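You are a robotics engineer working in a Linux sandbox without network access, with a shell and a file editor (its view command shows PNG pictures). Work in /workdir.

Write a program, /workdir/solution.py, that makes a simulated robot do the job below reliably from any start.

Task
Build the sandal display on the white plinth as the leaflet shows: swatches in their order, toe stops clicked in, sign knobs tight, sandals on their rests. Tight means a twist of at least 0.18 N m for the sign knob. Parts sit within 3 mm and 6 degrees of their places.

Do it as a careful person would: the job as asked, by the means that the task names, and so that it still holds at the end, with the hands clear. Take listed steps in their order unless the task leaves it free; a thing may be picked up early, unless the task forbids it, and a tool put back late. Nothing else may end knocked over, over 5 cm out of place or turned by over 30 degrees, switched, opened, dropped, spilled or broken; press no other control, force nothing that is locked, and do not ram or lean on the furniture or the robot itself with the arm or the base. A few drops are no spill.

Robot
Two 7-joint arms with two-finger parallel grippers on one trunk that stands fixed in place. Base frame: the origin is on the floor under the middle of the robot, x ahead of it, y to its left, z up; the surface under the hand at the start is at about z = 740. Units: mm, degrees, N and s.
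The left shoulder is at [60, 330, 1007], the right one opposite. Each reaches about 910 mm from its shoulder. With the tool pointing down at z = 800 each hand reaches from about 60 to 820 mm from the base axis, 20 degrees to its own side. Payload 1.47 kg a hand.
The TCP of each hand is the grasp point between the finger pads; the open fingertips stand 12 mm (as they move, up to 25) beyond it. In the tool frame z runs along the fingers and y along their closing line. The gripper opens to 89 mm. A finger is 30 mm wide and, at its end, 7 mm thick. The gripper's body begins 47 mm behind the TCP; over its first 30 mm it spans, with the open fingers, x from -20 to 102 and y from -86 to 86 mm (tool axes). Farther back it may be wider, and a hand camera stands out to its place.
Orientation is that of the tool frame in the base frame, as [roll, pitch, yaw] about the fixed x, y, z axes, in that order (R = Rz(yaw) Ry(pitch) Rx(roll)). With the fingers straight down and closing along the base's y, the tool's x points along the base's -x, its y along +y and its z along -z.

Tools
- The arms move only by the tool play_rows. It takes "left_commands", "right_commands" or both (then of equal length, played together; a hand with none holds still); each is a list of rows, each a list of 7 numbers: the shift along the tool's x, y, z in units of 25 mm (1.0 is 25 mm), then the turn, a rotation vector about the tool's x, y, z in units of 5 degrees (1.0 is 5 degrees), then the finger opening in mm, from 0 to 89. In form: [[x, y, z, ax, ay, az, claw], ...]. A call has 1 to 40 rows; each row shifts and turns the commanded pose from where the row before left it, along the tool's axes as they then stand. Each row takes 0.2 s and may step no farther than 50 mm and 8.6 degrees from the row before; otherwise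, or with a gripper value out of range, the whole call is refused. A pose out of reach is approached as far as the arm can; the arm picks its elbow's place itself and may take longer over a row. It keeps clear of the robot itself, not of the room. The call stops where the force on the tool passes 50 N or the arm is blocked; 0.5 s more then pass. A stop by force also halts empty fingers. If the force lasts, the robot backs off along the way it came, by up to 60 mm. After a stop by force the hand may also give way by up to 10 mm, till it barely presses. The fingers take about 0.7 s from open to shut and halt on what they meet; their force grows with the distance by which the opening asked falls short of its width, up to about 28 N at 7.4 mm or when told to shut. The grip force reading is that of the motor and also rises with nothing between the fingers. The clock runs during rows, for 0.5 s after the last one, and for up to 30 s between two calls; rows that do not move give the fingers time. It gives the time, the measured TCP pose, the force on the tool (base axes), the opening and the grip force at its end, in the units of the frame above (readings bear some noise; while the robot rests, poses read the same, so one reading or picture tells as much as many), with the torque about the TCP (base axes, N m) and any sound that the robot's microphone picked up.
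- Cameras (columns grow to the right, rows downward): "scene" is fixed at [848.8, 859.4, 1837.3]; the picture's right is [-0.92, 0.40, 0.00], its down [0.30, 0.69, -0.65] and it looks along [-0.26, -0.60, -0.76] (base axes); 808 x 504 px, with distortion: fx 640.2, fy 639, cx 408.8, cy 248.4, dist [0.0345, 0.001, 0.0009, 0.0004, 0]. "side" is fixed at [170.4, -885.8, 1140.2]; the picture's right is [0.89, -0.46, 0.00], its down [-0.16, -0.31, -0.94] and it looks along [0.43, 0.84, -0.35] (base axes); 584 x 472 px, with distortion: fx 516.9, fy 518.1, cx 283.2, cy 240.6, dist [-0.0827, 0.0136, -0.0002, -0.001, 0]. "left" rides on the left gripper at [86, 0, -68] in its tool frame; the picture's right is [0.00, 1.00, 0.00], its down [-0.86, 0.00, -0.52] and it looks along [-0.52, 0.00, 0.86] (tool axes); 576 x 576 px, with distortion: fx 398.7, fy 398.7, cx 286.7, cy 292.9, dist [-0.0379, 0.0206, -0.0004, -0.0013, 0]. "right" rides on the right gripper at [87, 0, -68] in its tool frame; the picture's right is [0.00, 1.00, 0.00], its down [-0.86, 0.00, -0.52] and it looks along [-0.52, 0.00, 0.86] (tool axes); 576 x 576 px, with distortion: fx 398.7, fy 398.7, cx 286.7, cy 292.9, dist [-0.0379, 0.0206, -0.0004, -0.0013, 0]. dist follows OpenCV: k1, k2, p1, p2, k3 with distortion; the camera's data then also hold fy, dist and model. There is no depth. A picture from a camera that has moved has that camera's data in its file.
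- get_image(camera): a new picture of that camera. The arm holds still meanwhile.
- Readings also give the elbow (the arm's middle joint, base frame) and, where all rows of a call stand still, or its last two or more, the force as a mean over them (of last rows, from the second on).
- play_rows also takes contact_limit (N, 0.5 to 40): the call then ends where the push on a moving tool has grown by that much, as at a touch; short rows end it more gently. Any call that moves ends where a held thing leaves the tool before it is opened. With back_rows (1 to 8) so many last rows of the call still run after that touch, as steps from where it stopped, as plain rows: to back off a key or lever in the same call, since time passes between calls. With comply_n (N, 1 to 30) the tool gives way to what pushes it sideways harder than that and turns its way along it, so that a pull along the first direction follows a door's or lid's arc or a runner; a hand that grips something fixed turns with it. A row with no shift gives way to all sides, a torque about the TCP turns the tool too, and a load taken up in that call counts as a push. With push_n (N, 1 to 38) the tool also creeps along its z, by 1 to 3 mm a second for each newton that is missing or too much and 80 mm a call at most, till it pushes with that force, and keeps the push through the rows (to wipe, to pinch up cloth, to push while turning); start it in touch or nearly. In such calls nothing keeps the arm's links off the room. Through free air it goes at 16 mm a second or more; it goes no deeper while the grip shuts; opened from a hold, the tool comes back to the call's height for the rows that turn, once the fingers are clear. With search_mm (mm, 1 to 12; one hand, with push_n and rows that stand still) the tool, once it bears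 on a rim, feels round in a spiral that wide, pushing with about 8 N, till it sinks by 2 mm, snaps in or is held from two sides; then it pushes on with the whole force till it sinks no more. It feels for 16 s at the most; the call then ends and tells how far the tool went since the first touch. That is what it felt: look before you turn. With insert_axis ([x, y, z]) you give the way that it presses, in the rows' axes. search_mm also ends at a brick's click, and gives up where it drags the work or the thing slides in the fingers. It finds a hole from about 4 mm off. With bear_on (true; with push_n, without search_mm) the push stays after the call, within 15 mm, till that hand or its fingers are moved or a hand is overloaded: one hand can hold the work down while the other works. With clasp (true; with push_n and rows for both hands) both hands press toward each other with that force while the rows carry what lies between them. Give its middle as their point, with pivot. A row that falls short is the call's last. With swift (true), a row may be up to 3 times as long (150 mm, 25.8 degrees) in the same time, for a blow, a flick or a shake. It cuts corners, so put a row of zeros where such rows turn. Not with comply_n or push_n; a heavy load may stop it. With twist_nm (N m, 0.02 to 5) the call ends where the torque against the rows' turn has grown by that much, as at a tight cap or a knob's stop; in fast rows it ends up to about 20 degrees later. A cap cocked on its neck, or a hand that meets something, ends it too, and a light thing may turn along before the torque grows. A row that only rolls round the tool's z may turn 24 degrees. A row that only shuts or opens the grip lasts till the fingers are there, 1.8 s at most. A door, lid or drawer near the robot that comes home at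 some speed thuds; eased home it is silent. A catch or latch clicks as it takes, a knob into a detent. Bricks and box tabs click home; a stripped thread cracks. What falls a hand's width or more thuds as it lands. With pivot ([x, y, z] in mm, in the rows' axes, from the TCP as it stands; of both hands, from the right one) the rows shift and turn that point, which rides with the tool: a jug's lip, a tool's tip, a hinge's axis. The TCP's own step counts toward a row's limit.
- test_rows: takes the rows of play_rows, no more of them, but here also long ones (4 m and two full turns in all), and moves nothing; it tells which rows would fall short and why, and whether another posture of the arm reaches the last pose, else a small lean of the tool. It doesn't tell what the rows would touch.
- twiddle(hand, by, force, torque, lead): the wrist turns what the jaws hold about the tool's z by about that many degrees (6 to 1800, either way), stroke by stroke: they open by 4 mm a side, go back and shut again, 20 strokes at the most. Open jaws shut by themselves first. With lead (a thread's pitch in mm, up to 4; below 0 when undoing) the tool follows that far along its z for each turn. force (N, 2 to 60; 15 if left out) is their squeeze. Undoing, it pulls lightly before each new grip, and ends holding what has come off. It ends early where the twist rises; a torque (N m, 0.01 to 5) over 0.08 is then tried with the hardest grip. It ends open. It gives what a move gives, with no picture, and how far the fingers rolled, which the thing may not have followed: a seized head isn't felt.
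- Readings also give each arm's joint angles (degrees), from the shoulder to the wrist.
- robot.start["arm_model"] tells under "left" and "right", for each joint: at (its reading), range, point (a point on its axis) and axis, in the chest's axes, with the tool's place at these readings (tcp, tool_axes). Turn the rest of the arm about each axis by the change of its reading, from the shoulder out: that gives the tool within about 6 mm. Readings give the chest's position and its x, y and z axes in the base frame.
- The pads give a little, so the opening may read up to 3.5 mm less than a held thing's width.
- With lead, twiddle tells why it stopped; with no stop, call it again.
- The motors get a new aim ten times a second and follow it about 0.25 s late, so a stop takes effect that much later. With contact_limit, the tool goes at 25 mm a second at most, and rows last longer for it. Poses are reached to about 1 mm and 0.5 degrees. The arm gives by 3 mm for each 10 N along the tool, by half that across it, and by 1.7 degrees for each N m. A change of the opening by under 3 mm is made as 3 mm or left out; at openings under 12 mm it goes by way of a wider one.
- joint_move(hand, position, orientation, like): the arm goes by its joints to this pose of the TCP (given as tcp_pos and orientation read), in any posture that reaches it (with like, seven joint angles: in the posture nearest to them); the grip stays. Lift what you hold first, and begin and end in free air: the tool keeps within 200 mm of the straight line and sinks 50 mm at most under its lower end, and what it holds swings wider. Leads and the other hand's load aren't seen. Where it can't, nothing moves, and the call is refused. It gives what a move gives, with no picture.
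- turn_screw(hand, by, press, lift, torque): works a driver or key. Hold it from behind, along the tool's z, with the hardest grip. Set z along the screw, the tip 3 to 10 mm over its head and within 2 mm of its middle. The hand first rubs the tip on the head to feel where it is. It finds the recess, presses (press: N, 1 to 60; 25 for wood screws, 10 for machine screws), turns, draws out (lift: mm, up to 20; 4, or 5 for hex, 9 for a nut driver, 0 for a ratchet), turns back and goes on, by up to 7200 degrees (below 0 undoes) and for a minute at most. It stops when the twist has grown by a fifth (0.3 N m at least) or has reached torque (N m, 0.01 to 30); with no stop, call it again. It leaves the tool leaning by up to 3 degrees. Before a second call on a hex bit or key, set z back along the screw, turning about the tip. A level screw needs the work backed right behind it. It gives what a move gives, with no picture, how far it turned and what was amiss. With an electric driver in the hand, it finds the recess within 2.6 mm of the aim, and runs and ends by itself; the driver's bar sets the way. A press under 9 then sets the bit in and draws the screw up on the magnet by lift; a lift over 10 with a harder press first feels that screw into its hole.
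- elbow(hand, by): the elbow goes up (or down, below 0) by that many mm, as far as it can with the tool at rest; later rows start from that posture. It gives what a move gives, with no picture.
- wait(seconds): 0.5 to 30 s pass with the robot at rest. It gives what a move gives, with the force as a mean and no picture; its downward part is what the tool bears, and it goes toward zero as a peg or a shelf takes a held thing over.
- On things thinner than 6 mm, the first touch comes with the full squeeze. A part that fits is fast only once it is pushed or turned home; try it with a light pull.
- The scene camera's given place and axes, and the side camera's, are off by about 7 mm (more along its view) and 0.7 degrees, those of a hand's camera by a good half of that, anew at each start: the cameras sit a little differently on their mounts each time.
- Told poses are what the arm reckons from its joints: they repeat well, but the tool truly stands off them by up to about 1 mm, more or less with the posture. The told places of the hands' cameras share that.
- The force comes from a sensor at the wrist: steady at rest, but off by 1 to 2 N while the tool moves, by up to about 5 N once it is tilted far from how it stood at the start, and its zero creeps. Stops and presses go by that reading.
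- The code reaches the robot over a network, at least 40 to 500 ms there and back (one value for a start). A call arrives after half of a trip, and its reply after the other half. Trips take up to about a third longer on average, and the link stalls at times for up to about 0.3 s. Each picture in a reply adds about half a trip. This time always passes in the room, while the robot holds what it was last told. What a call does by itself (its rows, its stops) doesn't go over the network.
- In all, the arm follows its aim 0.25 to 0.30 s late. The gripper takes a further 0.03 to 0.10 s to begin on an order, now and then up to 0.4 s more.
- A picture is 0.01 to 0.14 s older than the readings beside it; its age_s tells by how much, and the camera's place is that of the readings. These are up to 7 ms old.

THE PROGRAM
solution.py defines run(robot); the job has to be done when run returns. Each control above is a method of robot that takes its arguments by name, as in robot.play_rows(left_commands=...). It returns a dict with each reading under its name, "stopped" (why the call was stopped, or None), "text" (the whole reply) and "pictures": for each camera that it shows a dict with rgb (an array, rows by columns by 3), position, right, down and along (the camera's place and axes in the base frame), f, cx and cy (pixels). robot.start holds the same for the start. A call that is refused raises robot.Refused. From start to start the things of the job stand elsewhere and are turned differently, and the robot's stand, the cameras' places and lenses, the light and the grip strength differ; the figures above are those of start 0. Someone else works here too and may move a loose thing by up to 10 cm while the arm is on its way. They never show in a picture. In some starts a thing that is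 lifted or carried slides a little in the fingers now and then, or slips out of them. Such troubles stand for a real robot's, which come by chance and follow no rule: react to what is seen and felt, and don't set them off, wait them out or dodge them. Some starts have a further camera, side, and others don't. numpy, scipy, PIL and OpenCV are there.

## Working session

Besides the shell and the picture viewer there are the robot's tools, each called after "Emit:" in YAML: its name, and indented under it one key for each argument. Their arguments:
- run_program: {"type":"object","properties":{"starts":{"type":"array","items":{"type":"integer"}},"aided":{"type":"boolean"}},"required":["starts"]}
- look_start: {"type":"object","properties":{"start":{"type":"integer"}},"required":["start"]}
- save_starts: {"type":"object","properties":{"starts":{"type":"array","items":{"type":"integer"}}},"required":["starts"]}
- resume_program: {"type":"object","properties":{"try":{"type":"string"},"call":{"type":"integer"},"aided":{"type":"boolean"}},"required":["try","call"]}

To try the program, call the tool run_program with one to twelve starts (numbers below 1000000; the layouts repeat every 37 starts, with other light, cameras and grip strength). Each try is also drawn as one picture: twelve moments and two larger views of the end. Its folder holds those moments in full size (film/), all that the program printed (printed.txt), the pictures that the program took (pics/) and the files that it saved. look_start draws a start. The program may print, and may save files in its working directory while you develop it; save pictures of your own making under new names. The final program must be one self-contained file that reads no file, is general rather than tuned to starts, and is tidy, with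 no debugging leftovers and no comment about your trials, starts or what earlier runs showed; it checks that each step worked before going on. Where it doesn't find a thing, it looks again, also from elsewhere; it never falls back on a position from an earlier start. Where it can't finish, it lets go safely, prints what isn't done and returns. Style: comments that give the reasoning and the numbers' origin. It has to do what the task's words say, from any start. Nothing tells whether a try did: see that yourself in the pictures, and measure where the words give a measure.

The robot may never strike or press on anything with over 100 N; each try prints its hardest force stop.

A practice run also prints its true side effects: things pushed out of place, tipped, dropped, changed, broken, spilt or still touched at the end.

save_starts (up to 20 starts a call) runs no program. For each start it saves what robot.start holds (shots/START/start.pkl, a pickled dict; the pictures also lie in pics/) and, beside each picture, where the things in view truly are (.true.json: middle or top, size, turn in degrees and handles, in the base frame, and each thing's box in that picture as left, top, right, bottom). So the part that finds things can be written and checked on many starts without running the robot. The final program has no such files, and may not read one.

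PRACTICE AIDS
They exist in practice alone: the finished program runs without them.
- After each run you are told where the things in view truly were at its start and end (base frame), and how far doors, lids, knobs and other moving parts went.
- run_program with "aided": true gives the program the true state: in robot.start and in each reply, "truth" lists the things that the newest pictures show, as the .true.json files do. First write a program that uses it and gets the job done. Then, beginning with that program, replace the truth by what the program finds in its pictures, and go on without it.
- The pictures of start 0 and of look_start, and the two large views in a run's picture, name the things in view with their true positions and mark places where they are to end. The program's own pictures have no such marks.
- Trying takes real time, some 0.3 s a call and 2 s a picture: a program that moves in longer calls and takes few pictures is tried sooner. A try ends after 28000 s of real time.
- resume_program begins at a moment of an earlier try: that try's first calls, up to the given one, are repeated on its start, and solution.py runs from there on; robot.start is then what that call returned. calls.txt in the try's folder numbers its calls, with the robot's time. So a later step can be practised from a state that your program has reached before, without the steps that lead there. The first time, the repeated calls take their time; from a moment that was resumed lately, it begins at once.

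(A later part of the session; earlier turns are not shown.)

```bash
cd /workdir; cat src/d_*.py src/e_*.py
```

```text
# ----------------------------------------------------------------------------------------------
# The robot's body, as boxes in the tool frame (z along the fingers, x toward the hand camera).
# ----------------------------------------------------------------------------------------------

DOWN = np.diag([1.0, -1.0, -1.0])
CAMERA = pose((86.5, 0, -68), np.array([[0, 1, 0], [-0.855, 0, -0.518], [-0.518, 0, 0.855]]).T)
UPPER_ARM, FOREARM = 297.7, 351.2            # from the joint positions in robot.start['arm_model']
WRIST_BACK, WRIST_OFFSET = 247.0, 76.0

# The stated outline of the hand, grown by 3 to 5 mm: palm, motor housing, plug, camera, wrist.
HAND_BOXES = np.vstack([box((-30, 30), (-53, 53), (-90, -45)), box((-41, 41), (-53, 53), (-150, -90)),
                        box((-61, -30), (-20, 20), (-126, -79)), box((68, 111), (-26, 26), (-110, -58)),
                        box((30, 105), (-22, 22), (-165, -95)), box((-46, 46), (-46, 46), (-300, -150))])


def fingertip(opening):
    """How far the fingertips stand beyond the TCP; they swing outward as the fingers shut."""
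    return np.interp(opening, (0, 12, 26, 40, 60, 89), (24.5, 25.4, 25.3, 24.4, 21.2, 12.5))


def finger_boxes(opening, other=None):
    """Per finger: the thin end of the pad, its thick part, and two boxes round the links.

    With another opening, the boxes cover the fingers' whole way between the two."""
    narrow, wide = sorted((opening, opening if other is None else other))
    tip, inner, gap = max(fingertip(narrow), fingertip(wide)), narrow / 2, wide / 2
    knuckle = np.interp(wide, (0, 26, 55, 89), (52, 62, 73, 84)) + 2
    parts = (((-15, 15), (inner, gap + 7), (tip - 13, tip)), ((-15, 15), (inner, gap + 13.5), (tip - 46, tip - 13)),
             ((-11, 11), (inner, gap + 31), (tip - 58, tip - 38)), ((-11, 11), (0, knuckle), (-90, tip - 54)))
    return np.vstack([box(x, np.multiply(y, side), z) for side in (1, -1) for x, y, z in parts])


def hand_boxes(opening, other=None):
    return np.vstack([HAND_BOXES, finger_boxes(opening, other)])


def backed(tool, mm):
    """The tool drawn back along its fingers."""
    return shifted(tool, -mm * tool[..., :3, 2])


def tool_axes(heading, lean=0.0, roll=0.0):
    """Fingers down with the camera toward heading; lean swings the fingers toward the camera."""
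    heading, lean, roll = (np.asarray(a, float)[..., None] for a in np.broadcast_arrays(heading, lean, roll))
    return spin(Z * heading) @ spin(Y * -lean) @ spin(X * roll) @ DOWN


def heading_and_tilt(R):
    """A tool orientation as a heading about the vertical followed by one tilt (a rotation vector)."""
    tilt = swing(-Z, R[..., :3, 2])
    return yaw_of(spin(-tilt) @ R[..., :3, :3]), tilt


class Posture:
    """Where an arm would be, elbow up, for a stack of tool poses.

    The arm picks its own elbow, so this only ranks poses; test_rows has the last word."""

    def __init__(self, shoulder, tools):
        x, z = tools[:, :3, 0], tools[:, :3, 2]
        flange = tools[:, :3, 3] - WRIST_BACK * z
        out = unit((flange - shoulder) * (1, 1, 0))
        left = np.cross(Z, out)
        forearm = unit(out - 0.6 * Z)
        for _ in range(2):
            hinge = np.cross(forearm, z)
            hinge = hinge * np.sign((hinge * left).sum(1, keepdims=True) + 1e-9) + 0.3 * left
            offset = unit(np.cross(z, hinge))
            self.hinge = np.cross(offset, z)
            self.wrist = flange - WRIST_OFFSET * offset
            self.stretch = np.linalg.norm(self.wrist - shoulder, axis=1)
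            line = unit(self.wrist - shoulder)
            up = unit(Z - line * line[:, 2:])
            along = (UPPER_ARM ** 2 - FOREARM ** 2 + self.stretch ** 2) / (2 * self.stretch)
            rise = np.sqrt(np.maximum(UPPER_ARM ** 2 - along ** 2, 0))
            self.elbow = shoulder + line * along[:, None] + up * rise[:, None]
            forearm = unit(self.wrist - self.elbow - up * 77.5)      # its axis passes over the elbow
        self.bend = angle(forearm, z) * np.sign((np.cross(forearm, z) * left).sum(1))
        self.span = np.linalg.norm((self.wrist - shoulder)[:, :2], axis=1)
        self.roll = np.degrees(np.arctan2(-(np.cross(offset, x) * z).sum(1), (offset * x).sum(1)))

    def strain(self):
        """0 for an easy pose, about 1 at the edge of what the arm can do, inf beyond it."""
        strain = (ramp(self.stretch, 600, 645) + ramp(self.span, 260, 170) + ramp(np.abs(self.roll), 140, 180)
                  + ramp(self.bend, 115, 150) + 0.4 * ramp(np.abs(self.bend), 20, 0))
        return np.where((self.stretch > 644) | (self.span < 150), np.inf, strain)

    def boxes(self):
        return forearm_boxes(self.elbow, self.wrist, self.hinge)


class Chain:
    """An arm's seven joints, as robot.start describes them."""

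    def __init__(self, model, chest):
        self.zero, self.points = np.array(model['at']), apply(chest, model['point'])
        self.axes = np.array(model['axis']) @ chest[:3, :3].T
        self.tool = chest @ pose(model['tcp'], Rotation.from_matrix(np.transpose(model['tool_axes'])).as_matrix())

    def at(self, angles):
        """The joints' points and axes, and the tool's pose."""
        turns = pose(self.points, spin(self.axes * (angles - self.zero)[:, None])) @ pose(-self.points)
        motions = np.array(list(itertools.accumulate(turns, np.matmul)))
        points, axes = (np.einsum('nij,nj->ni', motions[:, :3, :3], v) for v in (self.points, self.axes))
        return points + motions[:, :3, 3], axes, motions[-1] @ self.tool

    def forearms(self, angles, rows):
        """The forearm's box now and after each row. The arm follows rows with the least motion of its joints."""
        points, axes, tool = self.at(angles)
        goal, joints = tool, [(points[3], points[5], axes[5])]
        for row in np.array(rows):
            for _ in range(2):
                goal = goal @ pose(12.5 * row[:3], spin(2.5 * row[3:6]))
                # A turn counts as the way of a point 200 mm off; the damping is for a stretched arm.
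                miss = np.r_[(goal - tool)[:3, 3], 200 * np.radians(spin_of(goal[:3, :3] @ tool[:3, :3].T))]
                rates = np.c_[np.cross(axes, tool[:3, 3] - points), 200 * axes]
                angles = angles + np.degrees(rates @ np.linalg.solve(rates.T @ rates + 25 * np.eye(6), miss))
                points, axes, tool = self.at(angles)
            joints.append((points[3], points[5], axes[5]))
        return forearm_boxes(*np.swapaxes(joints, 0, 1))


def forearm_boxes(elbows, wrists, hinges):
    """The forearm is 44 mm in radius, and wider along the wrist's hinge, which it holds from one side."""
    return limb_boxes(elbows, wrists, (78, 44), hinges)


def limb_boxes(a, b, half, across=None):
    """One box for each pair of joints a, b, round the link between them, with two half widths."""
    z = unit(b - a)
    x = unit(np.cross(z, Z + 1e-3 * X if across is None else np.cross(across, z)))
    half = np.c_[np.tile(half, (len(a), 1)), np.linalg.norm(b - a, axis=1) / 2 + 0.8 * half[1]]
    return np.stack([(a + b) / 2, half, x, np.cross(z, x), z], axis=1)
# ----------------------------------------------------------------------------------------------
# Moving. Ways are planned round the known things and put to test_rows before they are played.
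# ----------------------------------------------------------------------------------------------

ROW_MM, ROW_DEGREES = 48.0, 8.3        # just under the 50 mm and 8.6 degrees that a row may take
WIDE_OPEN = 89.0


class Trouble(Exception):
    """A step did not go as planned; the caller may look again and retry."""


class Lost(Trouble):
    """A part was not found anywhere on the table."""


class Stance:
    """A tool pose as position, tilt and a heading that is not wrapped, so that it tells the way round."""

    def __init__(self, p, heading, tilt):
        self.p, self.heading, self.tilt = np.asarray(p, float), heading, tilt

    @staticmethod
    def near(T, heading):
        own, tilt = heading_and_tilt(T)
        return Stance(T[:3, 3], heading + wrap(own - heading), tilt)

    def at(self, p):
        return Stance(p, self.heading, self.tilt)

    def vector(self):
        """A degree counts as 3 mm: what it moves the hand's body, which lies some 170 mm behind the TCP."""
        return np.r_[self.p, 3 * self.heading, 3 * self.tilt[:2]]

    @staticmethod
    def of(vector):
        return Stance(vector[:3], vector[3] / 3, np.r_[vector[4:] / 3, 0])

    def turn_to(self, other):
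        """The most that the tool turns on the way; the two motions add up the more, the more it is tilted."""
        about, over = abs(other.heading - self.heading), np.linalg.norm(other.tilt - self.tilt)
        lean = np.radians(min(90, max(np.linalg.norm(self.tilt), np.linalg.norm(other.tilt))))
        return np.sqrt(about ** 2 + over ** 2 + 2 * about * over * np.sin(lean))

    def seconds_to(self, other):
        return 0.2 * max(np.linalg.norm(other.p - self.p) / ROW_MM, self.turn_to(other) / ROW_DEGREES)

    def poses_to(self, other, mm, degrees):
        """The poses on the straight way there, at most so far apart, without this one."""
        count = int(np.ceil(max(np.linalg.norm(other.p - self.p) / mm, self.turn_to(other) / degrees, 1)))
        t = np.arange(1, count + 1)[:, None] / count
        headings = self.heading + t[:, 0] * (other.heading - self.heading)
        return pose(self.p + t * (other.p - self.p), spin(self.tilt + t * (other.tilt - self.tilt)) @ tool_axes(headings))


def rows_through(start, poses, opening):
    steps = inverse(np.concatenate([[start], poses[:-1]])) @ poses
    return np.c_[steps[:, :3, 3] / 25, spin_of(steps[:, :3, :3]) / 5, np.full(len(steps), opening)].tolist()


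class Link:
    """The calls to the robot, and its latest readings."""

    def __init__(self, robot):
        self.robot, self.reading, self.snaps = robot, dict(robot.start), 0

    def call(self, name, **arguments):
        try:
            reply = getattr(self.robot, name)(**arguments)
        except self.robot.Refused as refusal:
            raise Trouble(f'{name} was refused: {refusal}') from None
        self.reading.update(reply)
        self.snaps += 'heard: snap' in reply['text']
        trace(name, arguments, reply)  #DEV
        return reply


class Arm:
    def __init__(self, link, name, surroundings):
        self.link, self.name, self.side = link, name, 1 if name == 'left' else -1
        self.surroundings, start = surroundings, link.robot.start
        model = start['arm_model'][name]
        self.chain = Chain(model, pose(start['chest position'], np.transpose(start['chest axes'])))
        self.shoulder = self.chain.points[0]
        self.roll_sign = -np.sign(np.dot(model['axis'][6], model['tool_axes'][2]))
        self.seat = Seat()
        self.opening = WIDE_OPEN
        self.part, self.held = None, None      # what it holds, and that part's pose in the tool frame
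        self.span = 0.0                        # how wide that part is
        self.seats, self.fallback = [], None   # where it may slide to if it slips, and where it goes after trouble

    def read(self, what):
        return np.array(self.link.reading[f'{self.name}_{what}'], float)

    def told(self):
        return pose(self.read('tcp_pos'), Rotation.from_euler('xyz', self.read('orientation'), degrees=True).as_matrix())

    def tool(self):
        return shifted(self.told(), self.seat.offset)

    def width(self):
        return float(self.read('gripper_width'))

    def holds(self):
        """The opening reads up to 3.5 mm less than the width of a held thing."""
        return max(self.span - 4.0, 0.6) < self.width() < self.span + 2.0

    def bearing(self, p):
        return np.degrees(np.arctan2(p[..., 1] - self.shoulder[1], p[..., 0] - self.shoulder[0]))

    def stance(self):
        """The last joint tells which way round the hand has come to its heading."""
        T = self.tool()
        return Stance.near(T, self.bearing(T[:3, 3]) + self.roll_sign * self.read('joint angles')[6])

    def stances(self, T):
        """The ways round to a pose: one, or two where the last joint comes near its ends."""
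        roll, bearing = Posture(self.shoulder, T[None]).roll[0], self.bearing(T[:3, 3])
        rolls = [roll] + ([roll - 360 * np.sign(roll)] if abs(roll) > 165 else [])
        return [Stance.near(T, bearing + r) for r in rolls]

    def body(self, tool, hand, elbow=None):
        """The whole arm at a pose, with room to spare, for the other arm to keep clear of."""
        posture = Posture(self.shoulder, tool[None])
        elbow = posture.elbow if elbow is None else elbow[None]
        return np.vstack([moved(hand, tool), limb_boxes(self.shoulder[None], elbow, (70, 70)),
                          limb_boxes(elbow, posture.wrist, (78, 70))])

    def own_boxes(self):
        return self.body(self.tool(), hand_boxes(self.width()), self.read('elbow'))

    def hand(self):
        """The boxes of the hand as it is, with what it holds."""
        load = [moved(self.part.shape.boxes, self.held)] if self.part else []
        return np.vstack([hand_boxes(self.width())] + load)

    def room(self, poses, hand, obstacles):
        """Clearance and strain of the arm with these hand boxes at each of the poses."""
        posture = Posture(self.shoulder, poses)
        boxes = np.concatenate([moved(hand, poses), posture.boxes()[:, None]], axis=1)
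        return clearance(boxes, obstacles), posture.strain()

    def route(self, start, goal, leaving, arriving, obstacles):
        """The lowest free way: out of the one place, across, and into the other. None if there is none.

        leaving and arriving are the hand's boxes; the fingers may move after the way's first leg.
        Low ways keep a drop harmless. Across, 12 mm of room allow for corners that the arm cuts."""
        def free(a, b, need=12.0, hand=arriving):
            gaps, strain = self.room(a.poses_to(b, 15, 5), hand, obstacles)
            return gaps.min() >= need and np.isfinite(strain).all()

        def exits(end, height, hand):
            rise = height - end.p[2]
            if rise < 1:
                return [end]
            here = end.poses_to(end, 1, 1)
            need = min(4.0, self.room(here, hand, obstacles)[0][0] - 0.5)
            inward = unit((self.shoulder - end.p) * (1, 1, 0))
            ways = [Z, here[0, :3, 2] / min(here[0, 2, 2], -0.4), Z + 0.6 * inward, Z + 1.5 * inward]
            tops = (end.at(end.p + rise * way) for way in ways)
            return [top for top in tops if free(end, top, need, hand)][:2]

        if self.room(start.poses_to(start, 1, 1), arriving, obstacles)[0][0] > 4 and free(start, goal):
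            return [start, start, goal]
        base = max(start.p[2], goal.p[2])
        for height in base + np.array([0, 20, 45, 75, 110, 150, 200, 260, 320]):
            entries = exits(goal, height, arriving)
            for a in exits(start, height, leaving) if entries else ():
                if self.room(a.poses_to(a, 1, 1), arriving, obstacles)[0][0] < 4:
                    continue
                for b in entries:
                    if free(a, b):
                        return [start, a, b, goal]
                    middle = (a.p + b.p) / 2
                    middle[:2] = self.shoulder[:2] + 420 * unit((middle - self.shoulder)[:2])
                    via = Stance(middle, (a.heading + b.heading) / 2, (a.tilt + b.tilt) / 2)
                    if free(a, via) and free(via, b):
                        return [start, a, via, b, goal]
        return None

    def detour(self, start, goal, leaving, arriving, obstacles, tries):
        """A way where the plain ones are blocked: two random trees grow from its ends till they meet."""
        ends = np.array([start.vector(), goal.vector()])
        tight, strain = np.stack([self.room(end.poses_to(end, 1, 1), hand, obstacles)
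                                  for end, hand in ((start, leaving), (goal, arriving))], axis=1)
        if np.isinf(strain[1]):
            return None

        def advance(a, b):
            """The last free point on the straight way from a to b. The room asked for grows away from the ends."""
            poses = Stance.of(a).poses_to(Stance.of(b), 10, 3.5)
            points = np.linspace(a, b, len(poses) + 1)
            need = np.minimum(9, tight - 0.7 + 0.1 * np.linalg.norm(points[1:] - ends[:, None], axis=2)).min(0)
            gaps, strain = self.room(poses, leaving if (a == ends[0]).all() else arriving, obstacles)
            return points[np.cumprod((gaps >= need) & np.isfinite(strain)).sum()]

        def grow(tree, toward):
            """A tree is a list of ways from its root; this adds one and returns it."""
            way = tree[np.linalg.norm([way[-1] - toward for way in tree], axis=1).argmin()]
            point = advance(way[-1], toward)
            if (point != way[-1]).any() and (way is not trees[0][0] or fingers_fit(point)):
                tree.append(way + [point])
                return tree[-1]
            return way

        def fingers_fit(point):
            return self.room(Stance.of(point).poses_to(Stance.of(point), 1, 1), arriving, obstacles)[0][0] > 4

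        trees, dice = [[[end]] for end in ends], np.random.default_rng(tries)
        for k in range(tries):
            own, other = trees[k % 2], trees[1 - k % 2]
            near = own[dice.integers(len(own))][-1] if dice.random() < 0.7 else dice.dirichlet((1, 1)) @ ends
            first = grow(own, near + dice.normal((0, 0, 30, 0, 0, 0), (70, 70, 50, 60, 35, 35)) * dice.uniform(0.4, 1.6))
            second = grow(other, first[-1])
            if (first[-1] == second[-1]).all():
                points = (first + second[-2::-1])[::1 if k % 2 == 0 else -1]
                way = points[:2]
                while way[-1] is not points[-1]:               # leave out every corner that can be cut
                    at = next(i for i, point in enumerate(points) if point is way[-1])
                    way.append(next((point for point in points[:at + 1:-1] if (advance(way[-1], point) == point).all()),
                                    points[at + 1]))
                return [Stance.of(point) for point in way]
        return None

    def reaches(self, way):
        """Whether the arm can follow these stances, the first of which is its present one."""
        for mm, degrees in ((150, 25), (300, 50)):
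            poses = np.concatenate([a.poses_to(b, mm, degrees) for a, b in zip(way, way[1:]) if a is not b])
            if len(poses) <= 40:
                break
        try:
            reply = self.link.robot.test_rows(**{f'{self.name}_commands': rows_through(self.tool(), poses, self.opening)})
        except self.link.robot.Refused:
            return False
        return 'fall short' not in reply['text']

    def play(self, rows, **options):
        for at in range(0, len(rows), 40):
            reply = self.link.call('play_rows', **{f'{self.name}_commands': rows[at:at + 40]}, **options)
            if reply['stopped']:
                break
        return reply

    def play_clear(self, rows, **options):
        """Ways are planned for a raised elbow. Where it would have sunk so far that the forearm comes
        near something, stop and raise it; the forearm's box has some 8 mm to spare."""
        for room in (3, -8, -8, -8):
            gaps = clearance(self.chain.forearms(self.read('joint angles'), rows)[:, None], self.surroundings())
            tight = np.nonzero(gaps[1:] < min(room, gaps[0] - 1))[0]
            if not len(tight):
                return self.play(rows, **options)
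            log('  forearm', self.name, gaps.round().astype(int).tolist())  #DEV
            free, rows = rows[:max(tight[0] - 1, 0)], rows[max(tight[0] - 1, 0):]
            if free and self.play(free + [[0.0] * 6 + free[-1][6:]] * 2, **options)['stopped']:
                return self.link.reading
            self.raise_elbow(0)
        raise Trouble(f'the {self.name} forearm would meet something')

    def still(self, count=1):
        return [[0.0] * 6 + [float(self.opening)]] * count

    def follow(self, way, opening=None):
        """Play a way. Still rows at each corner let the arm, which lags by 0.3 s, catch up.

        The arm swings its elbow round as the hand turns, so long turns pause to raise it again."""
        rows, last, turn = [], self.tool(), 0.0
        for leg, (a, b) in enumerate(zip(way, way[1:])):
            if leg == 1 and opening not in (None, self.opening):
                self.opening = opening
                rows += self.still()
            if a.seconds_to(b) < 1e-4:
                continue
            poses = a.poses_to(b, ROW_MM, ROW_DEGREES)
            for piece in np.array_split(poses, max(1, int(np.ceil(a.turn_to(b) / 130)))):
                rows += rows_through(last, piece, self.opening) + self.still(2)
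                last, turn = piece[-1], turn + a.turn_to(b) * len(piece) / len(poses)
                if turn > 50:
                    self.play_to(rows, last)
                    self.raise_elbow()
                    rows, turn = [], 0.0
        if rows:
            self.play_to(rows, last)

    def play_to(self, rows, T):
        stopped = self.play_clear(rows)['stopped']
        if stopped or np.linalg.norm((self.tool() - T)[:3, 3]) > 15:
            raise Trouble(f"the {self.name} arm did not get there: {stopped or 'it fell short'}")

    def raise_elbow(self, slack=20):
        sunk = Posture(self.shoulder, self.tool()[None]).elbow[0, 2] - self.read('elbow')[2]
        if sunk > slack:
            self.link.call('elbow', hand=self.name, by=float(max(sunk, 5)))

    def straight_to(self, T, mm=ROW_MM, **options):
        """A short straight move from the measured pose."""
        here = self.stance()
        poses = here.poses_to(Stance.near(T, here.heading), mm, ROW_DEGREES * min(1.0, mm / 15))
        return self.play_clear(rows_through(self.tool(), poses, self.opening) + self.still(), **options)

    def settle(self, T, within=0.4):
        """Take out what a move has missed; each landing scatters by some tenths of a millimetre."""
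        for _ in range(3):
            miss = inverse(self.tool()) @ T
            if np.linalg.norm(miss[:3, 3]) < within and np.linalg.norm(spin_of(miss[:3, :3])) < within:
                return
            self.straight_to(T)

    def shift_rows(self, by, mm):
        count = max(1, int(np.ceil(np.linalg.norm(by) / mm)))
        return [[*(self.tool()[:3, :3].T @ by / count / 25).tolist(), 0.0, 0.0, 0.0, float(self.opening)]] * count

    def shift(self, by, mm=ROW_MM, **options):
        """Shift the commanded pose, in base axes."""
        return self.play(self.shift_rows(np.asarray(by, float), mm), **options)

    def press(self, direction, newtons, **options):
        return self.play(self.still(4), push_n=newtons, insert_axis=(self.tool()[:3, :3].T @ direction).tolist(), **options)

    def grip(self, opening):
        self.opening = float(np.clip(opening, 0, WIDE_OPEN))
        return self.play(self.still(2))

    def view(self):
        reply = self.link.call('get_image', camera=self.name)
        return View(reply['pictures'][self.name], self.told(), self.width(), self.seat)
```

```bash
cd /workdir; cat src/f_*.py
```

```text
# ----------------------------------------------------------------------------------------------
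# The parts: how each can lie, how it can be gripped, and how it is found.
# ----------------------------------------------------------------------------------------------


class Grip:
    """A tool pose in a part's frame, the width between the pads, and a cost in seconds.

    A rough grip does not hold the part square, so it serves only to fetch it to a better place."""

    def __init__(self, tool, width, cost, rough=False):
        self.tool, self.width, self.cost, self.rough = tool, width, cost, rough


def grips(width, patch, tips, angles, frame=np.eye(4), cost=0.0):
    """Grips that close along a frame's y on a patch, given by its half width along x and its range along z.

    tips are the x and the z that the middle of the fingertips' edge may have. At angle 0 the
    fingers come down the frame's z. Only what lies 2 mm inside the pads' rim counts as held."""
    x, z = np.meshgrid(np.linspace(-patch[0], patch[0], 9), np.linspace(*patch[1], 25))
    points, out = np.c_[x.ravel(), np.zeros(x.size), z.ravel()], []
    for turn, x, z in itertools.product(angles, *tips):
        axes = tool_axes(0, turn)
        across, _, along = ((points - (x, 0, z)) @ axes).T
        share = np.mean((np.abs(across) < 13) & (along < -2) & (along > -36))
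        if share > 0.11:
            tool = frame @ pose((x, 0, z) - fingertip(width) * axes[:, 2], axes)
            out.append(Grip(tool, width, cost + 0.08 * abs(turn) + 0.15 * abs(x) + 3 * max(0.45 / share - 1, 0) ** 2))
    return out


def both_ways(width, patch, tips, angles, frame, cost=0.0):
    """The same grips with the camera on either side."""
    return [grip for turn in (0, 180) for grip in grips(width, patch, tips, angles, frame @ pose(R=spin(Z * turn)), cost)]


def clear_grips(holds, shape):
    """Those of some equally wide grips to which the hand can come without running into the part itself."""
    tools, hand = np.array([grip.tool for grip in holds]), hand_boxes(holds[0].width + 6)
    gaps = np.min([clearance(moved(hand, backed(tools, mm)), shape.boxes) for mm in (0, 20)], axis=0)
    return [grip for grip, gap in zip(holds, gaps) if gap > 0.5]


def flipped(shape, turn):
    """The motion that turns a part about the middle of its main box."""
    return turned(np.eye(4), spin(turn), shape.boxes[0, 0])


class Part:
    def __init__(self, name, shape, colour, holds, lies, turns=1, doubles=(), proof=0.38):
        """lies are the turns that lay it down from upright. It is alike in so many turns about
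        its z (24 stands for a round part), and nearly alike when turned into one of its doubles.
        It counts as seen where the pictures bear out the share proof of its edges."""
        self.name, self.shape, self.colour, self.turns, self.proof = name, shape, colour, turns, proof
        self.grips = [grip for width in {grip.width for grip in holds}
                      for grip in clear_grips([grip for grip in holds if grip.width == width], shape)]
        self.lies = [spin(turn) for turn in lies]
        self.doubles = [flipped(shape, turn) for turn in doubles]
        self.stands = shape.size.max() < 60 and shape.size.min() > 19      # by itself, on a flat top
        self.straight = shape.boxes[0, 1].max() > 25                       # has long, straight edges
        self.play = (1.5, 1.5, 0.1, 0.1, 0.1, 1)       # how far it may be shifted and turned in its seat
        self.pose = None
        self.sure = False                      # whether it has been seen there from close by
        self.lost_at = None                    # where to begin a search
        self.seats = []                        # poses that it may have slid back into when it fell

    def boxes(self):
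        return moved(self.shape.boxes, self.pose)

    def middle(self):
        return apply(self.pose, self.shape.middle)

    def alike(self):
        return pose(R=spin(np.arange(self.turns)[:, None] * Z * 360 / self.turns))

    def miss(self, target):
        """How far it is from a pose: mm at its middle, and degrees."""
        off = np.linalg.norm(self.middle() - apply(target, self.shape.middle))
        if self.turns == 24:
            return off, angle(self.pose[:3, 2], target[:3, 2])
        return off, np.linalg.norm(spin_of((inverse(self.pose) @ target @ self.alike())[:, :3, :3]), axis=1).min()

    def tilt(self):
        return angle(self.pose[:3, 2], Z)

    def lose(self, at, seats=()):
        self.pose, self.sure, self.lost_at, self.seats = None, False, at, list(seats)

    def evidence(self, T, views, obstacles):
        """Pixels of edge that speak for a pose, less those that are missing.

        Each view is fitted by itself, so that the cameras' own small errors do not count."""
        total = 0.0
        for view in views:
            own = fit(self.shape, T, [view], obstacles, (2, 2, 2, 4, 4, 4), (4, 3, 2, 2))[0]
            match = Match(self.shape, own, view, grown(obstacles, -0.8), 2)
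            total += match.support(width=0.7) - 0.35 * match.length.sum()
            if self.name == 'sign':
                total += 500 * lettering(own, view, obstacles)
        return total


def lettering(T, view, obstacles):
    """Correlation of the sign's face with the ink of its words, which both faces bear alike."""
    ink = np.array(list('16545627844326645652002863237524736857620155563773353666459636664694496443795862'), float)
    face = np.sign(apply(inverse(T), view.eye)[0])
    y, z = np.meshgrid(np.linspace(-98.75, 98.75, len(ink)) * face, np.arange(20, 37, 2))
    points = apply(T, np.stack([np.full(y.shape, 7 * face), y, z], -1))
    shown = view.shows(points[4], obstacles)
    if shown.sum() < 40 or abs(unit(view.eye - points[4, 40]) @ T[:3, 0]) < 0.3:
        return 0.0
    return np.corrcoef(view.sample(view.picture(), view.project(points))[..., 0].mean(0)[shown], ink[shown])[0, 1]


UP, OVER = (0, 0, 0), (0, 180, 0)
ACROSS = pose(R=spin(Z * 90))
SLANTS = (0, 10, -10, 20, -20, 30, -30, 38, -38, 45, -45, 55, -55)
ALL_ROUND = SLANTS + (180,) + tuple(sign * turn for turn in (5, 15, 70, 90, 102, 112, 125, 135, 145) for sign in (1, -1))
OFF_CENTRE = (0, 6, -6, 10.5, -10.5)


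def rolled(diameter, top):
    """Rough grips for a round part so close to a pole that the hand must lean past it sideways.

    One fingertip meets its side 7 mm up, and the other pad its upper rim."""
    holds = []
    for roll, lean, x in itertools.product((10, -10, 20, -20, 30, -30), (0, 5, -5, 10, -10, 20, -20), (0, 6, -6, 11, -11)):
        cos, sin = np.cos(np.radians(roll)), np.sin(np.radians(abs(roll)))
        width, beyond = diameter * cos + (top - 7) * sin, (top - 7) / 2 * cos - diameter / 2 * sin
        axes = tool_axes(0, lean, roll)
        tool = pose((x, 0, (top + 7) / 2) + (max(beyond, 0) + 2 - fingertip(width)) * axes[:, 2], axes)
        holds.append(Grip(tool, round(width, 1), 10 + 0.3 * abs(roll) + 0.15 * abs(x), rough=True))
    return holds


def end_to_end(height):
    """Grips on the two ends of a round part that lies on its side; they serve to fetch it nearer."""
    return grips(height, (5, (-5, 5)), ((0, 8, -8), (-9, -5)), (0,), pose((0, 0, height / 2), spin(X * 90)), 6)


def swatch(colour):
    side = (0, (1.3, 19.5))
    holds = grips(26, side, (OFF_CENTRE, (6, 10, 12.7, 14.5)), ALL_ROUND) + rolled(26, 19.5) + end_to_end(24)
    return Part(f'{colour} swatch', swatch_shape(colour), colour, holds, [UP, (0, 27, 0), (0, 90, 0)], 24, [OVER])


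def holder():
    patch, tips = (12, (0, 26)), (OFF_CENTRE, (6, 10.5, 13, 17))
    holds = grips(24, patch, tips, ALL_ROUND, ACROSS) + grips(50, patch, tips, ALL_ROUND, cost=1.5)
    holds += [grip for turn in (0, 180) for grip in both_ways(
        26, (13, (-12, 12)), ((0,), (-8, -3)), SLANTS[:9], pose((0, 0, 13), spin(Z * turn) @ spin(Y * 90)) @ ACROSS, 6)]
    return Part('ticket holder', holder_shape(), 'black', holds, [UP, (0, 90, 0), (90, 0, 0)], 2,
                [(0, 90, 0), (0, 180, 0), (0, 270, 0)])


def ticket():
    holds = both_ways(2, (13, (28, 42)), ((0,), (26,)), SLANTS[:7], ACROSS)
    return Part('ticket', ticket_shape(), 'yellow', holds, [(0, 90, 0)])


def from_the_floor(width, patch, heights, angles):
    """Grips for a bar that lies on its side: the fingertips' lower corner stops 2 mm short of the floor."""
    return [grip for turn, side in itertools.product(angles, (1, -1)) for grip in grips(
        width, patch, ((side * (width / 2 - 2 - 15 * abs(np.cos(np.radians(turn)))),), heights), (side * turn,))]


def crosswise(width, heights):
    return [grip for z in heights for grip in from_the_floor(width, (width / 2, (z - 10, z + 10)), (z,), (90, 78, 102))]


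def post(name, height):
    patch = (8, (height - 20, height))
    holds = grips(16, patch, ((0, 5, -5), (height - 20, height - 14)), SLANTS)
    holds += from_the_floor(16, patch, (height - 20, height - 14), (45, 55, 65, 72))
    return Part(name, post_shape(height), None, holds + crosswise(16, (5, height / 2, height - 5)), [(0, 90, 0)], 4, [OVER])


def rest(name):
    """It is taken across its plate; on its side by the plate's faces, and on its back by the boss."""
    holds = [grip for x, cost in ((7, 0), (-20, 2), (30, 2), (-55, 8), (62, 8)) for grip in both_ways(
        54, (13, (-8, 0)), ((0,), (-11,)), SLANTS[:9], pose((x, 0, rest_top(x))), cost)]
    for x, roll in itertools.product((-80, -40, 40, 75), (90, -90)):
        frame = pose((x, 0, rest_top(x) - 4), spin(Y * -REST_SLOPE) @ spin(X * roll))
        holds += both_ways(8, (13, (10, 27)), ((0,), (6,)), SLANTS[:7], frame, 12)
    for frame in (pose(R=spin(OVER)), pose(R=spin(OVER)) @ ACROSS):
        holds += both_ways(31, (13, (-14, 0)), ((0,), (-12,)), SLANTS[:7], frame, 12)
    return Part(name, rest_shape(), 'brown', holds, [(0, -1, 0), (0, 20, 0), (90, 0, 0), (-90, 0, 0), (0, 189, 0)])


def stop(name):
    """Where it lies close to something, it is fetched by whatever the pads get of it at any angle."""
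    side = (0, (0, 20))
    holds = grips(12.7, side, ((0, 3, -3, 6, -6), (7, 11, 13)), SLANTS)
    holds += from_the_floor(12.7, side, (0, 2, 4, 6, 9, 14, 17), (38, 45, 55, 65, 78, 90))
    for turn in (30, -30, 60, -60, 90):
        frame = pose((0, 0, 8.3), spin(Y * 90) @ spin(Z * turn))
        width = round(np.ptp(apply(inverse(frame), stop_shape().vertices)[:, 1]), 1) + 1
        holds += [Grip(grip.tool, width, grip.cost, rough=True)
                  for grip in both_ways(width, (6, (-3, 3)), ((0, 7, -7), (-4.4,)), (0,), frame, 12)]
    return Part(name, stop_shape(), 'brass', holds, [(0, 90, 0)], 24, [OVER], proof=0.46)


def pole(name):
    holds = [grip for z, cost in ((110, 0), (85, 2), (60, 6)) for grip in grips(
        12, (6, (z, z + 20)), ((0, 3, -3, 6, -6), (z,)), SLANTS[5:] + (65, -65), cost=cost)]
    holds += [grip for z in (110, 85) for grip in from_the_floor(12, (6, (z + 4, z + 20)), (z,), (45, 55, 65))]
    return Part(name, pole_shape(), None, holds + crosswise(12, (10, 40, 70, 100, 124)), [(0, 90, 0)], 4, [OVER])


def sign():
    """It is taken by its faces, or by its long edges where it lies flat."""
    holds = []
    for y in (0, 25, -25, 50, -50, 75, -75):
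        holds += grips(14, (13, (34, 56)), ((0,), (32, 38, 44)), SLANTS + (50, -50, 62, -62), pose((0, y, 0)) @ ACROSS,
                       (y / 30) ** 2)
        holds += both_ways(56, (13, (-7, 7)), ((0,), (-4, 0)), SLANTS[:9], pose((0, y, 28), spin(Y * 90)) @ ACROSS,
                           15 + (y / 30) ** 2)
    return Part('sign', sign_shape(), 'teal', holds, [UP, (0, 90, 0)], 2, [OVER])


def knob(name):
    rim = (0, (6, 20))
    holds = grips(27, rim, (OFF_CENTRE, (6.5, 10, 13)), ALL_ROUND) + rolled(27, 20) + end_to_end(20)
    return Part(name, knob_shape(), 'black', holds, [UP, (0, 45, 0), (0, 90, 0), OVER], 24, proof=0.27)


def sandal(name, side):
    holds = both_ways(51, (13, (0, 14)), ((0,), (3, 7)), SLANTS[:9], sandal_waist(side))
    return Part(name, sandal_shape(side), 'tan', holds, [UP])


def guesses(part, views, kit, area, count, heights):
    """Resting poses, at these heights over the table, whose footprints cover the part's colour in the views."""
    cell = 3.0
    x, y = np.meshgrid(np.arange(*area[0], cell), np.arange(*area[1], cell), indexing='ij')
    floor, found = floor_height(x, y), []
    compact = part.shape.size.max() < 60
    for lie, height in itertools.product(part.lies, heights):
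        body = (corners(part.shape.boxes).reshape(-1, 3) - part.shape.middle) @ lie.T
        points = apply(kit, np.stack([x, y, floor + height - body[:, 2].min()], -1))
        votes, seen = np.zeros(x.shape, np.float32), np.full(x.shape, 0.3, np.float32)
        for view in views:
            shown = view.shows(points.reshape(-1, 3)).reshape(x.shape)
            votes += view.sample(view.colour(part.colour), view.project(points)) * shown
            seen += shown
        votes /= seen
        for yaw in range(0, 360 // part.turns if abs(lie[2, 2]) > 0.999 else 360, 45 if compact else 10):
            reach = int(np.linalg.norm(body[:, :2], axis=1).max() / cell) + 5
            outline = (body @ spin(Z * yaw).T)[:, 1::-1] / cell + reach
            inside = np.zeros((2 * reach + 1,) * 2, np.uint8)
            cv2.fillConvexPoly(inside, cv2.convexHull(outline.round().astype(np.int32)), 1)
            around = cv2.dilate(inside, np.ones((7, 7))) - inside
            kernel = inside / inside.sum() - 0.6 * around / around.sum()
            score = cv2.filter2D(votes, -1, kernel, borderType=cv2.BORDER_CONSTANT)
            for _ in range(count):
                i, j = np.unravel_index(score.argmax(), score.shape)
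                found.append((score[i, j], pose(points[i, j], kit[:3, :3] @ spin(Z * yaw) @ lie) @ pose(-part.shape.middle)))
                score[np.hypot(x - x[i, j], y - y[i, j]) < 28] = 0
    found.sort(key=lambda entry: -entry[0])
    return [T for score, T in found[:(250 if compact else 14) * count] if score > max(0.1, 0.35 * found[0][0])]


def straight_edges(views, colour, shortest, longest):
    """The two ends of each straight edge in space that at least three of the views agree on."""
    finder, rays, found = cv2.createLineSegmentDetector(), [], [np.zeros((0, 2, 3))]
    for view in views:
        images = [view.rgb[..., 0], view.rgb[..., 2]] + ([view.colour(colour) * 90] if colour else [])
        ends = [finder.detect(image.astype(np.uint8))[0] for image in images]
        ends = np.vstack([lines for lines in ends if lines is not None]).reshape(-1, 2, 2)
        ends = ends[(np.linalg.norm(ends[:, 0] - ends[:, 1], axis=1) > 18)
                    & (view.sample(view.news, np.linspace(ends[:, 0], ends[:, 1], 9)).mean(0) > 0.5)]
        rays.append(view.rays(ends).reshape(-1, 2, 3))

    def overlap(ends, view, segments):
        """How much of each edge and each segment coincide along the segment, as the view has them."""
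        toward = unit(ends - view.eye) - segments[:, None, 0]
        along = segments[:, 1] - segments[:, 0]
        low, high = np.moveaxis(np.sort((toward * along[:, None]).sum(-1) / (along ** 2).sum(1)[:, None], axis=-1), -1, 0)
        return (np.minimum(high, 1) - np.maximum(low, 0)) / (np.maximum(high, 1) - np.minimum(low, 0))

    planes = [unit(np.cross(ends[:, 0], ends[:, 1])) for ends in rays]
    for a, b in itertools.combinations(range(len(views)), 2):
        depth = ((views[b].eye - views[a].eye) @ planes[b].T)[:, None] / np.einsum('nek,mk->nme', rays[a], planes[b])
        ends = views[a].eye + depth[..., None] * rays[a][:, None]
        length = np.linalg.norm(ends[..., 0, :] - ends[..., 1, :], axis=-1)
        ends = ends[(length > shortest) & (length < longest) & (depth.min(-1) > 60) & (depth.max(-1) < 800)
                    & (np.abs(planes[a] @ planes[b].T) < 0.99) & (overlap(ends, views[b], rays[b]) > 0.45)]
        agreed = np.zeros(len(ends), bool)
        for c in set(range(len(views))) - {a, b}:
            off = np.abs(unit(ends - views[c].eye) @ planes[c].T).max(1) * views[c].focal[0]
            agreed |= ((off < 6) & (overlap(ends[:, None], views[c], rays[c]) > 0.25)).any(1)
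        found.append(ends[agreed])
    return np.vstack(found)


def poses_on_edges(part, views, kit, area):
    """Poses, however tilted, that lay a long edge of the part's main box on a straight edge in the views."""
    middle, half, *axes = part.shape.boxes[0]
    frame = pose(middle, np.roll(axes, 2 - half.argmax(), axis=0).T)           # its z runs along the long edges
    across, length = np.roll(half, 2 - half.argmax())[:2], 2 * half.max()
    edges = straight_edges(views, part.colour, 0.35 * length, 1.15 * length)
    x, y, z = apply(inverse(kit), edges.mean(1)).T
    edges = edges[(x > area[0][0]) & (x < area[0][1]) & (y > area[1][0]) & (y < area[1][1]) & (z < 200)]
    along = np.vstack([edges[:, 1] - edges[:, 0], edges[:, 0] - edges[:, 1]])
    level = unit(np.cross(Z, along) + 1e-6 * Y)
    lines = pose(np.tile(edges.mean(1), (2, 1)), np.stack([np.cross(level, unit(along)), level, unit(along)], -1))
    spare = np.maximum(length - np.linalg.norm(along, axis=1), 0)[:, None] / 2 * Z
    return np.concatenate([lines @ pose(R=spin(Z * roll)) @ pose((*(across * corner), 0) + end * spare) @ inverse(frame)
                           for roll in range(0, 360 // part.turns, 30) for end in (1, -1)
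                           for corner in itertools.product((1, -1), repeat=2)])


def poses_on_end(kit, area):
    """A bar that drops foot first may stay standing anywhere."""
    x, y, yaw = np.mgrid[area[0][0]:area[0][1]:4, area[1][0]:area[1][1]:4, 0:90:30].reshape(3, -1)
    return kit @ pose(np.c_[x, y, floor_height(x, y)], spin(yaw[:, None] * Z))


def likeliest(part, poses, views, obstacles):
    """Of many poses, a few distinct ones whose edges run most like the pictures' edges there."""
    shape, score = part.shape, np.zeros(len(poses))
    points, steps = (values[shape.sharp][::max(1, shape.sharp.sum() // 70)] for values in (shape.points, shape.steps))
    for view in views:
        blue = np.log(view.picture()[..., 2] + 20)
        gx, gy = cv2.Sobel(blue, -1, 1, 0), cv2.Sobel(blue, -1, 0, 1)
        # Directions at twice their angle, so that an edge counts alike whichever side is the brighter.
        grain = np.dstack([gy * gy - gx * gx, -2 * gx * gy]) / (np.hypot(gx, gy) + 0.3)[..., None] ** 2
        grain = cv2.GaussianBlur(grain, (0, 0), 2) * (view.news * view.open)[..., None]
        grain[[0, -1]] = grain[:, [0, -1]] = 0
        for at in range(0, len(poses), 3000):
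            some = poses[at:at + 3000]
            here, ahead, inner = (view.project(p @ np.swapaxes(some[:, :3, :3], 1, 2) + some[:, None, :3, 3])
                                  for p in (points, points + steps, 0.7 * points + 0.3 * shape.middle))
            u, v = np.moveaxis(unit(ahead - here), -1, 0)
            score[at:at + 3000] += (view.sample(grain, here) * np.dstack([u * u - v * v, 2 * u * v])).sum(2).mean(1)
            if part.colour:
                score[at:at + 3000] += 0.5 * view.sample(view.colour(part.colour), inner).mean(1)
    poses, kept = poses[np.argsort(-score)[:6000]], []
    poses = poses[clearance(moved(grown(shape.boxes, -4), poses), obstacles, 1) > 0]
    while len(poses) and len(kept) < 45:
        kept.append(poses[0])
        apart = (poses - poses[0])[:, :3] @ np.c_[shape.vertices, np.ones(len(shape.vertices))].T
        poses = poses[np.abs(apart).max((1, 2)) > 7]
    return kept


def sightings(part, views, kit, obstacles, area, count, fallen=False):
    """Distinct places where the part may be, as (share of its edges found, pose), the best first.

    A fallen part may lean on anything, or sit in a seat again; that search needs discounted views."""
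    def fitted(T, reaches):
        point = apply(T, part.shape.middle)
        near = sorted((view for view in views if view.shows(point[None])[0]),
                      key=lambda view: np.linalg.norm(view.eye - point))[:4]
        if not near:
            return 0.0, T
        scale = max(1.0, 350 / np.linalg.norm(near[0].eye - point))
        T, share, length = fit(part.shape, T, near, obstacles, ANY_POSE if fallen else (20, 20, 3, 12, 12, 20),
                               (scale * reaches[0],) + reaches)
        # Little of an outline proves little, and nothing stands in the table or hangs in the air.
        low = apply(inverse(kit) @ T, part.shape.vertices)
        over = (low[:, 2] - floor_height(low[:, 0], low[:, 1])).min()
        share *= min(1.0, length / 200) * ramp(over, -12, -3) * (1.0 if fallen else ramp(over, 45, 25))
        if fallen:
            share *= ramp(clearance(moved(part.shape.boxes, T)[None], obstacles)[0], 14, 6)
            share *= ramp(np.mean([view.shows(apply(T, part.shape.points)).mean() for view in near]), 0.3, 0.7)
        return share, T

    def distinct(entries, each):
        kept = []
        for share, T in sorted(entries, key=lambda entry: -entry[0]):
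            point = apply(T, part.shape.middle)
            if share > 0.15 and sum(np.linalg.norm(apply(other, part.shape.middle) - point) < 15 for _, other in kept) < each:
                kept.append((share, T))
        return kept

    poses = guesses(part, views, kit, area, count, (0, 18, 36) if fallen else (0,)) if part.colour else []
    if fallen:
        poses += part.seats
        if part.straight:
            poses += likeliest(part, poses_on_edges(part, views, kit, area), views, obstacles)
        if part.straight and not part.colour:
            poses += likeliest(part, poses_on_end(kit, area), views, obstacles)[:15]
    rough = distinct([fitted(T, (7, 3)) for T in poses], 4)
    return distinct([fitted(T, (3, 2, 2)) for _, T in rough[:6 * count]], 1)
```

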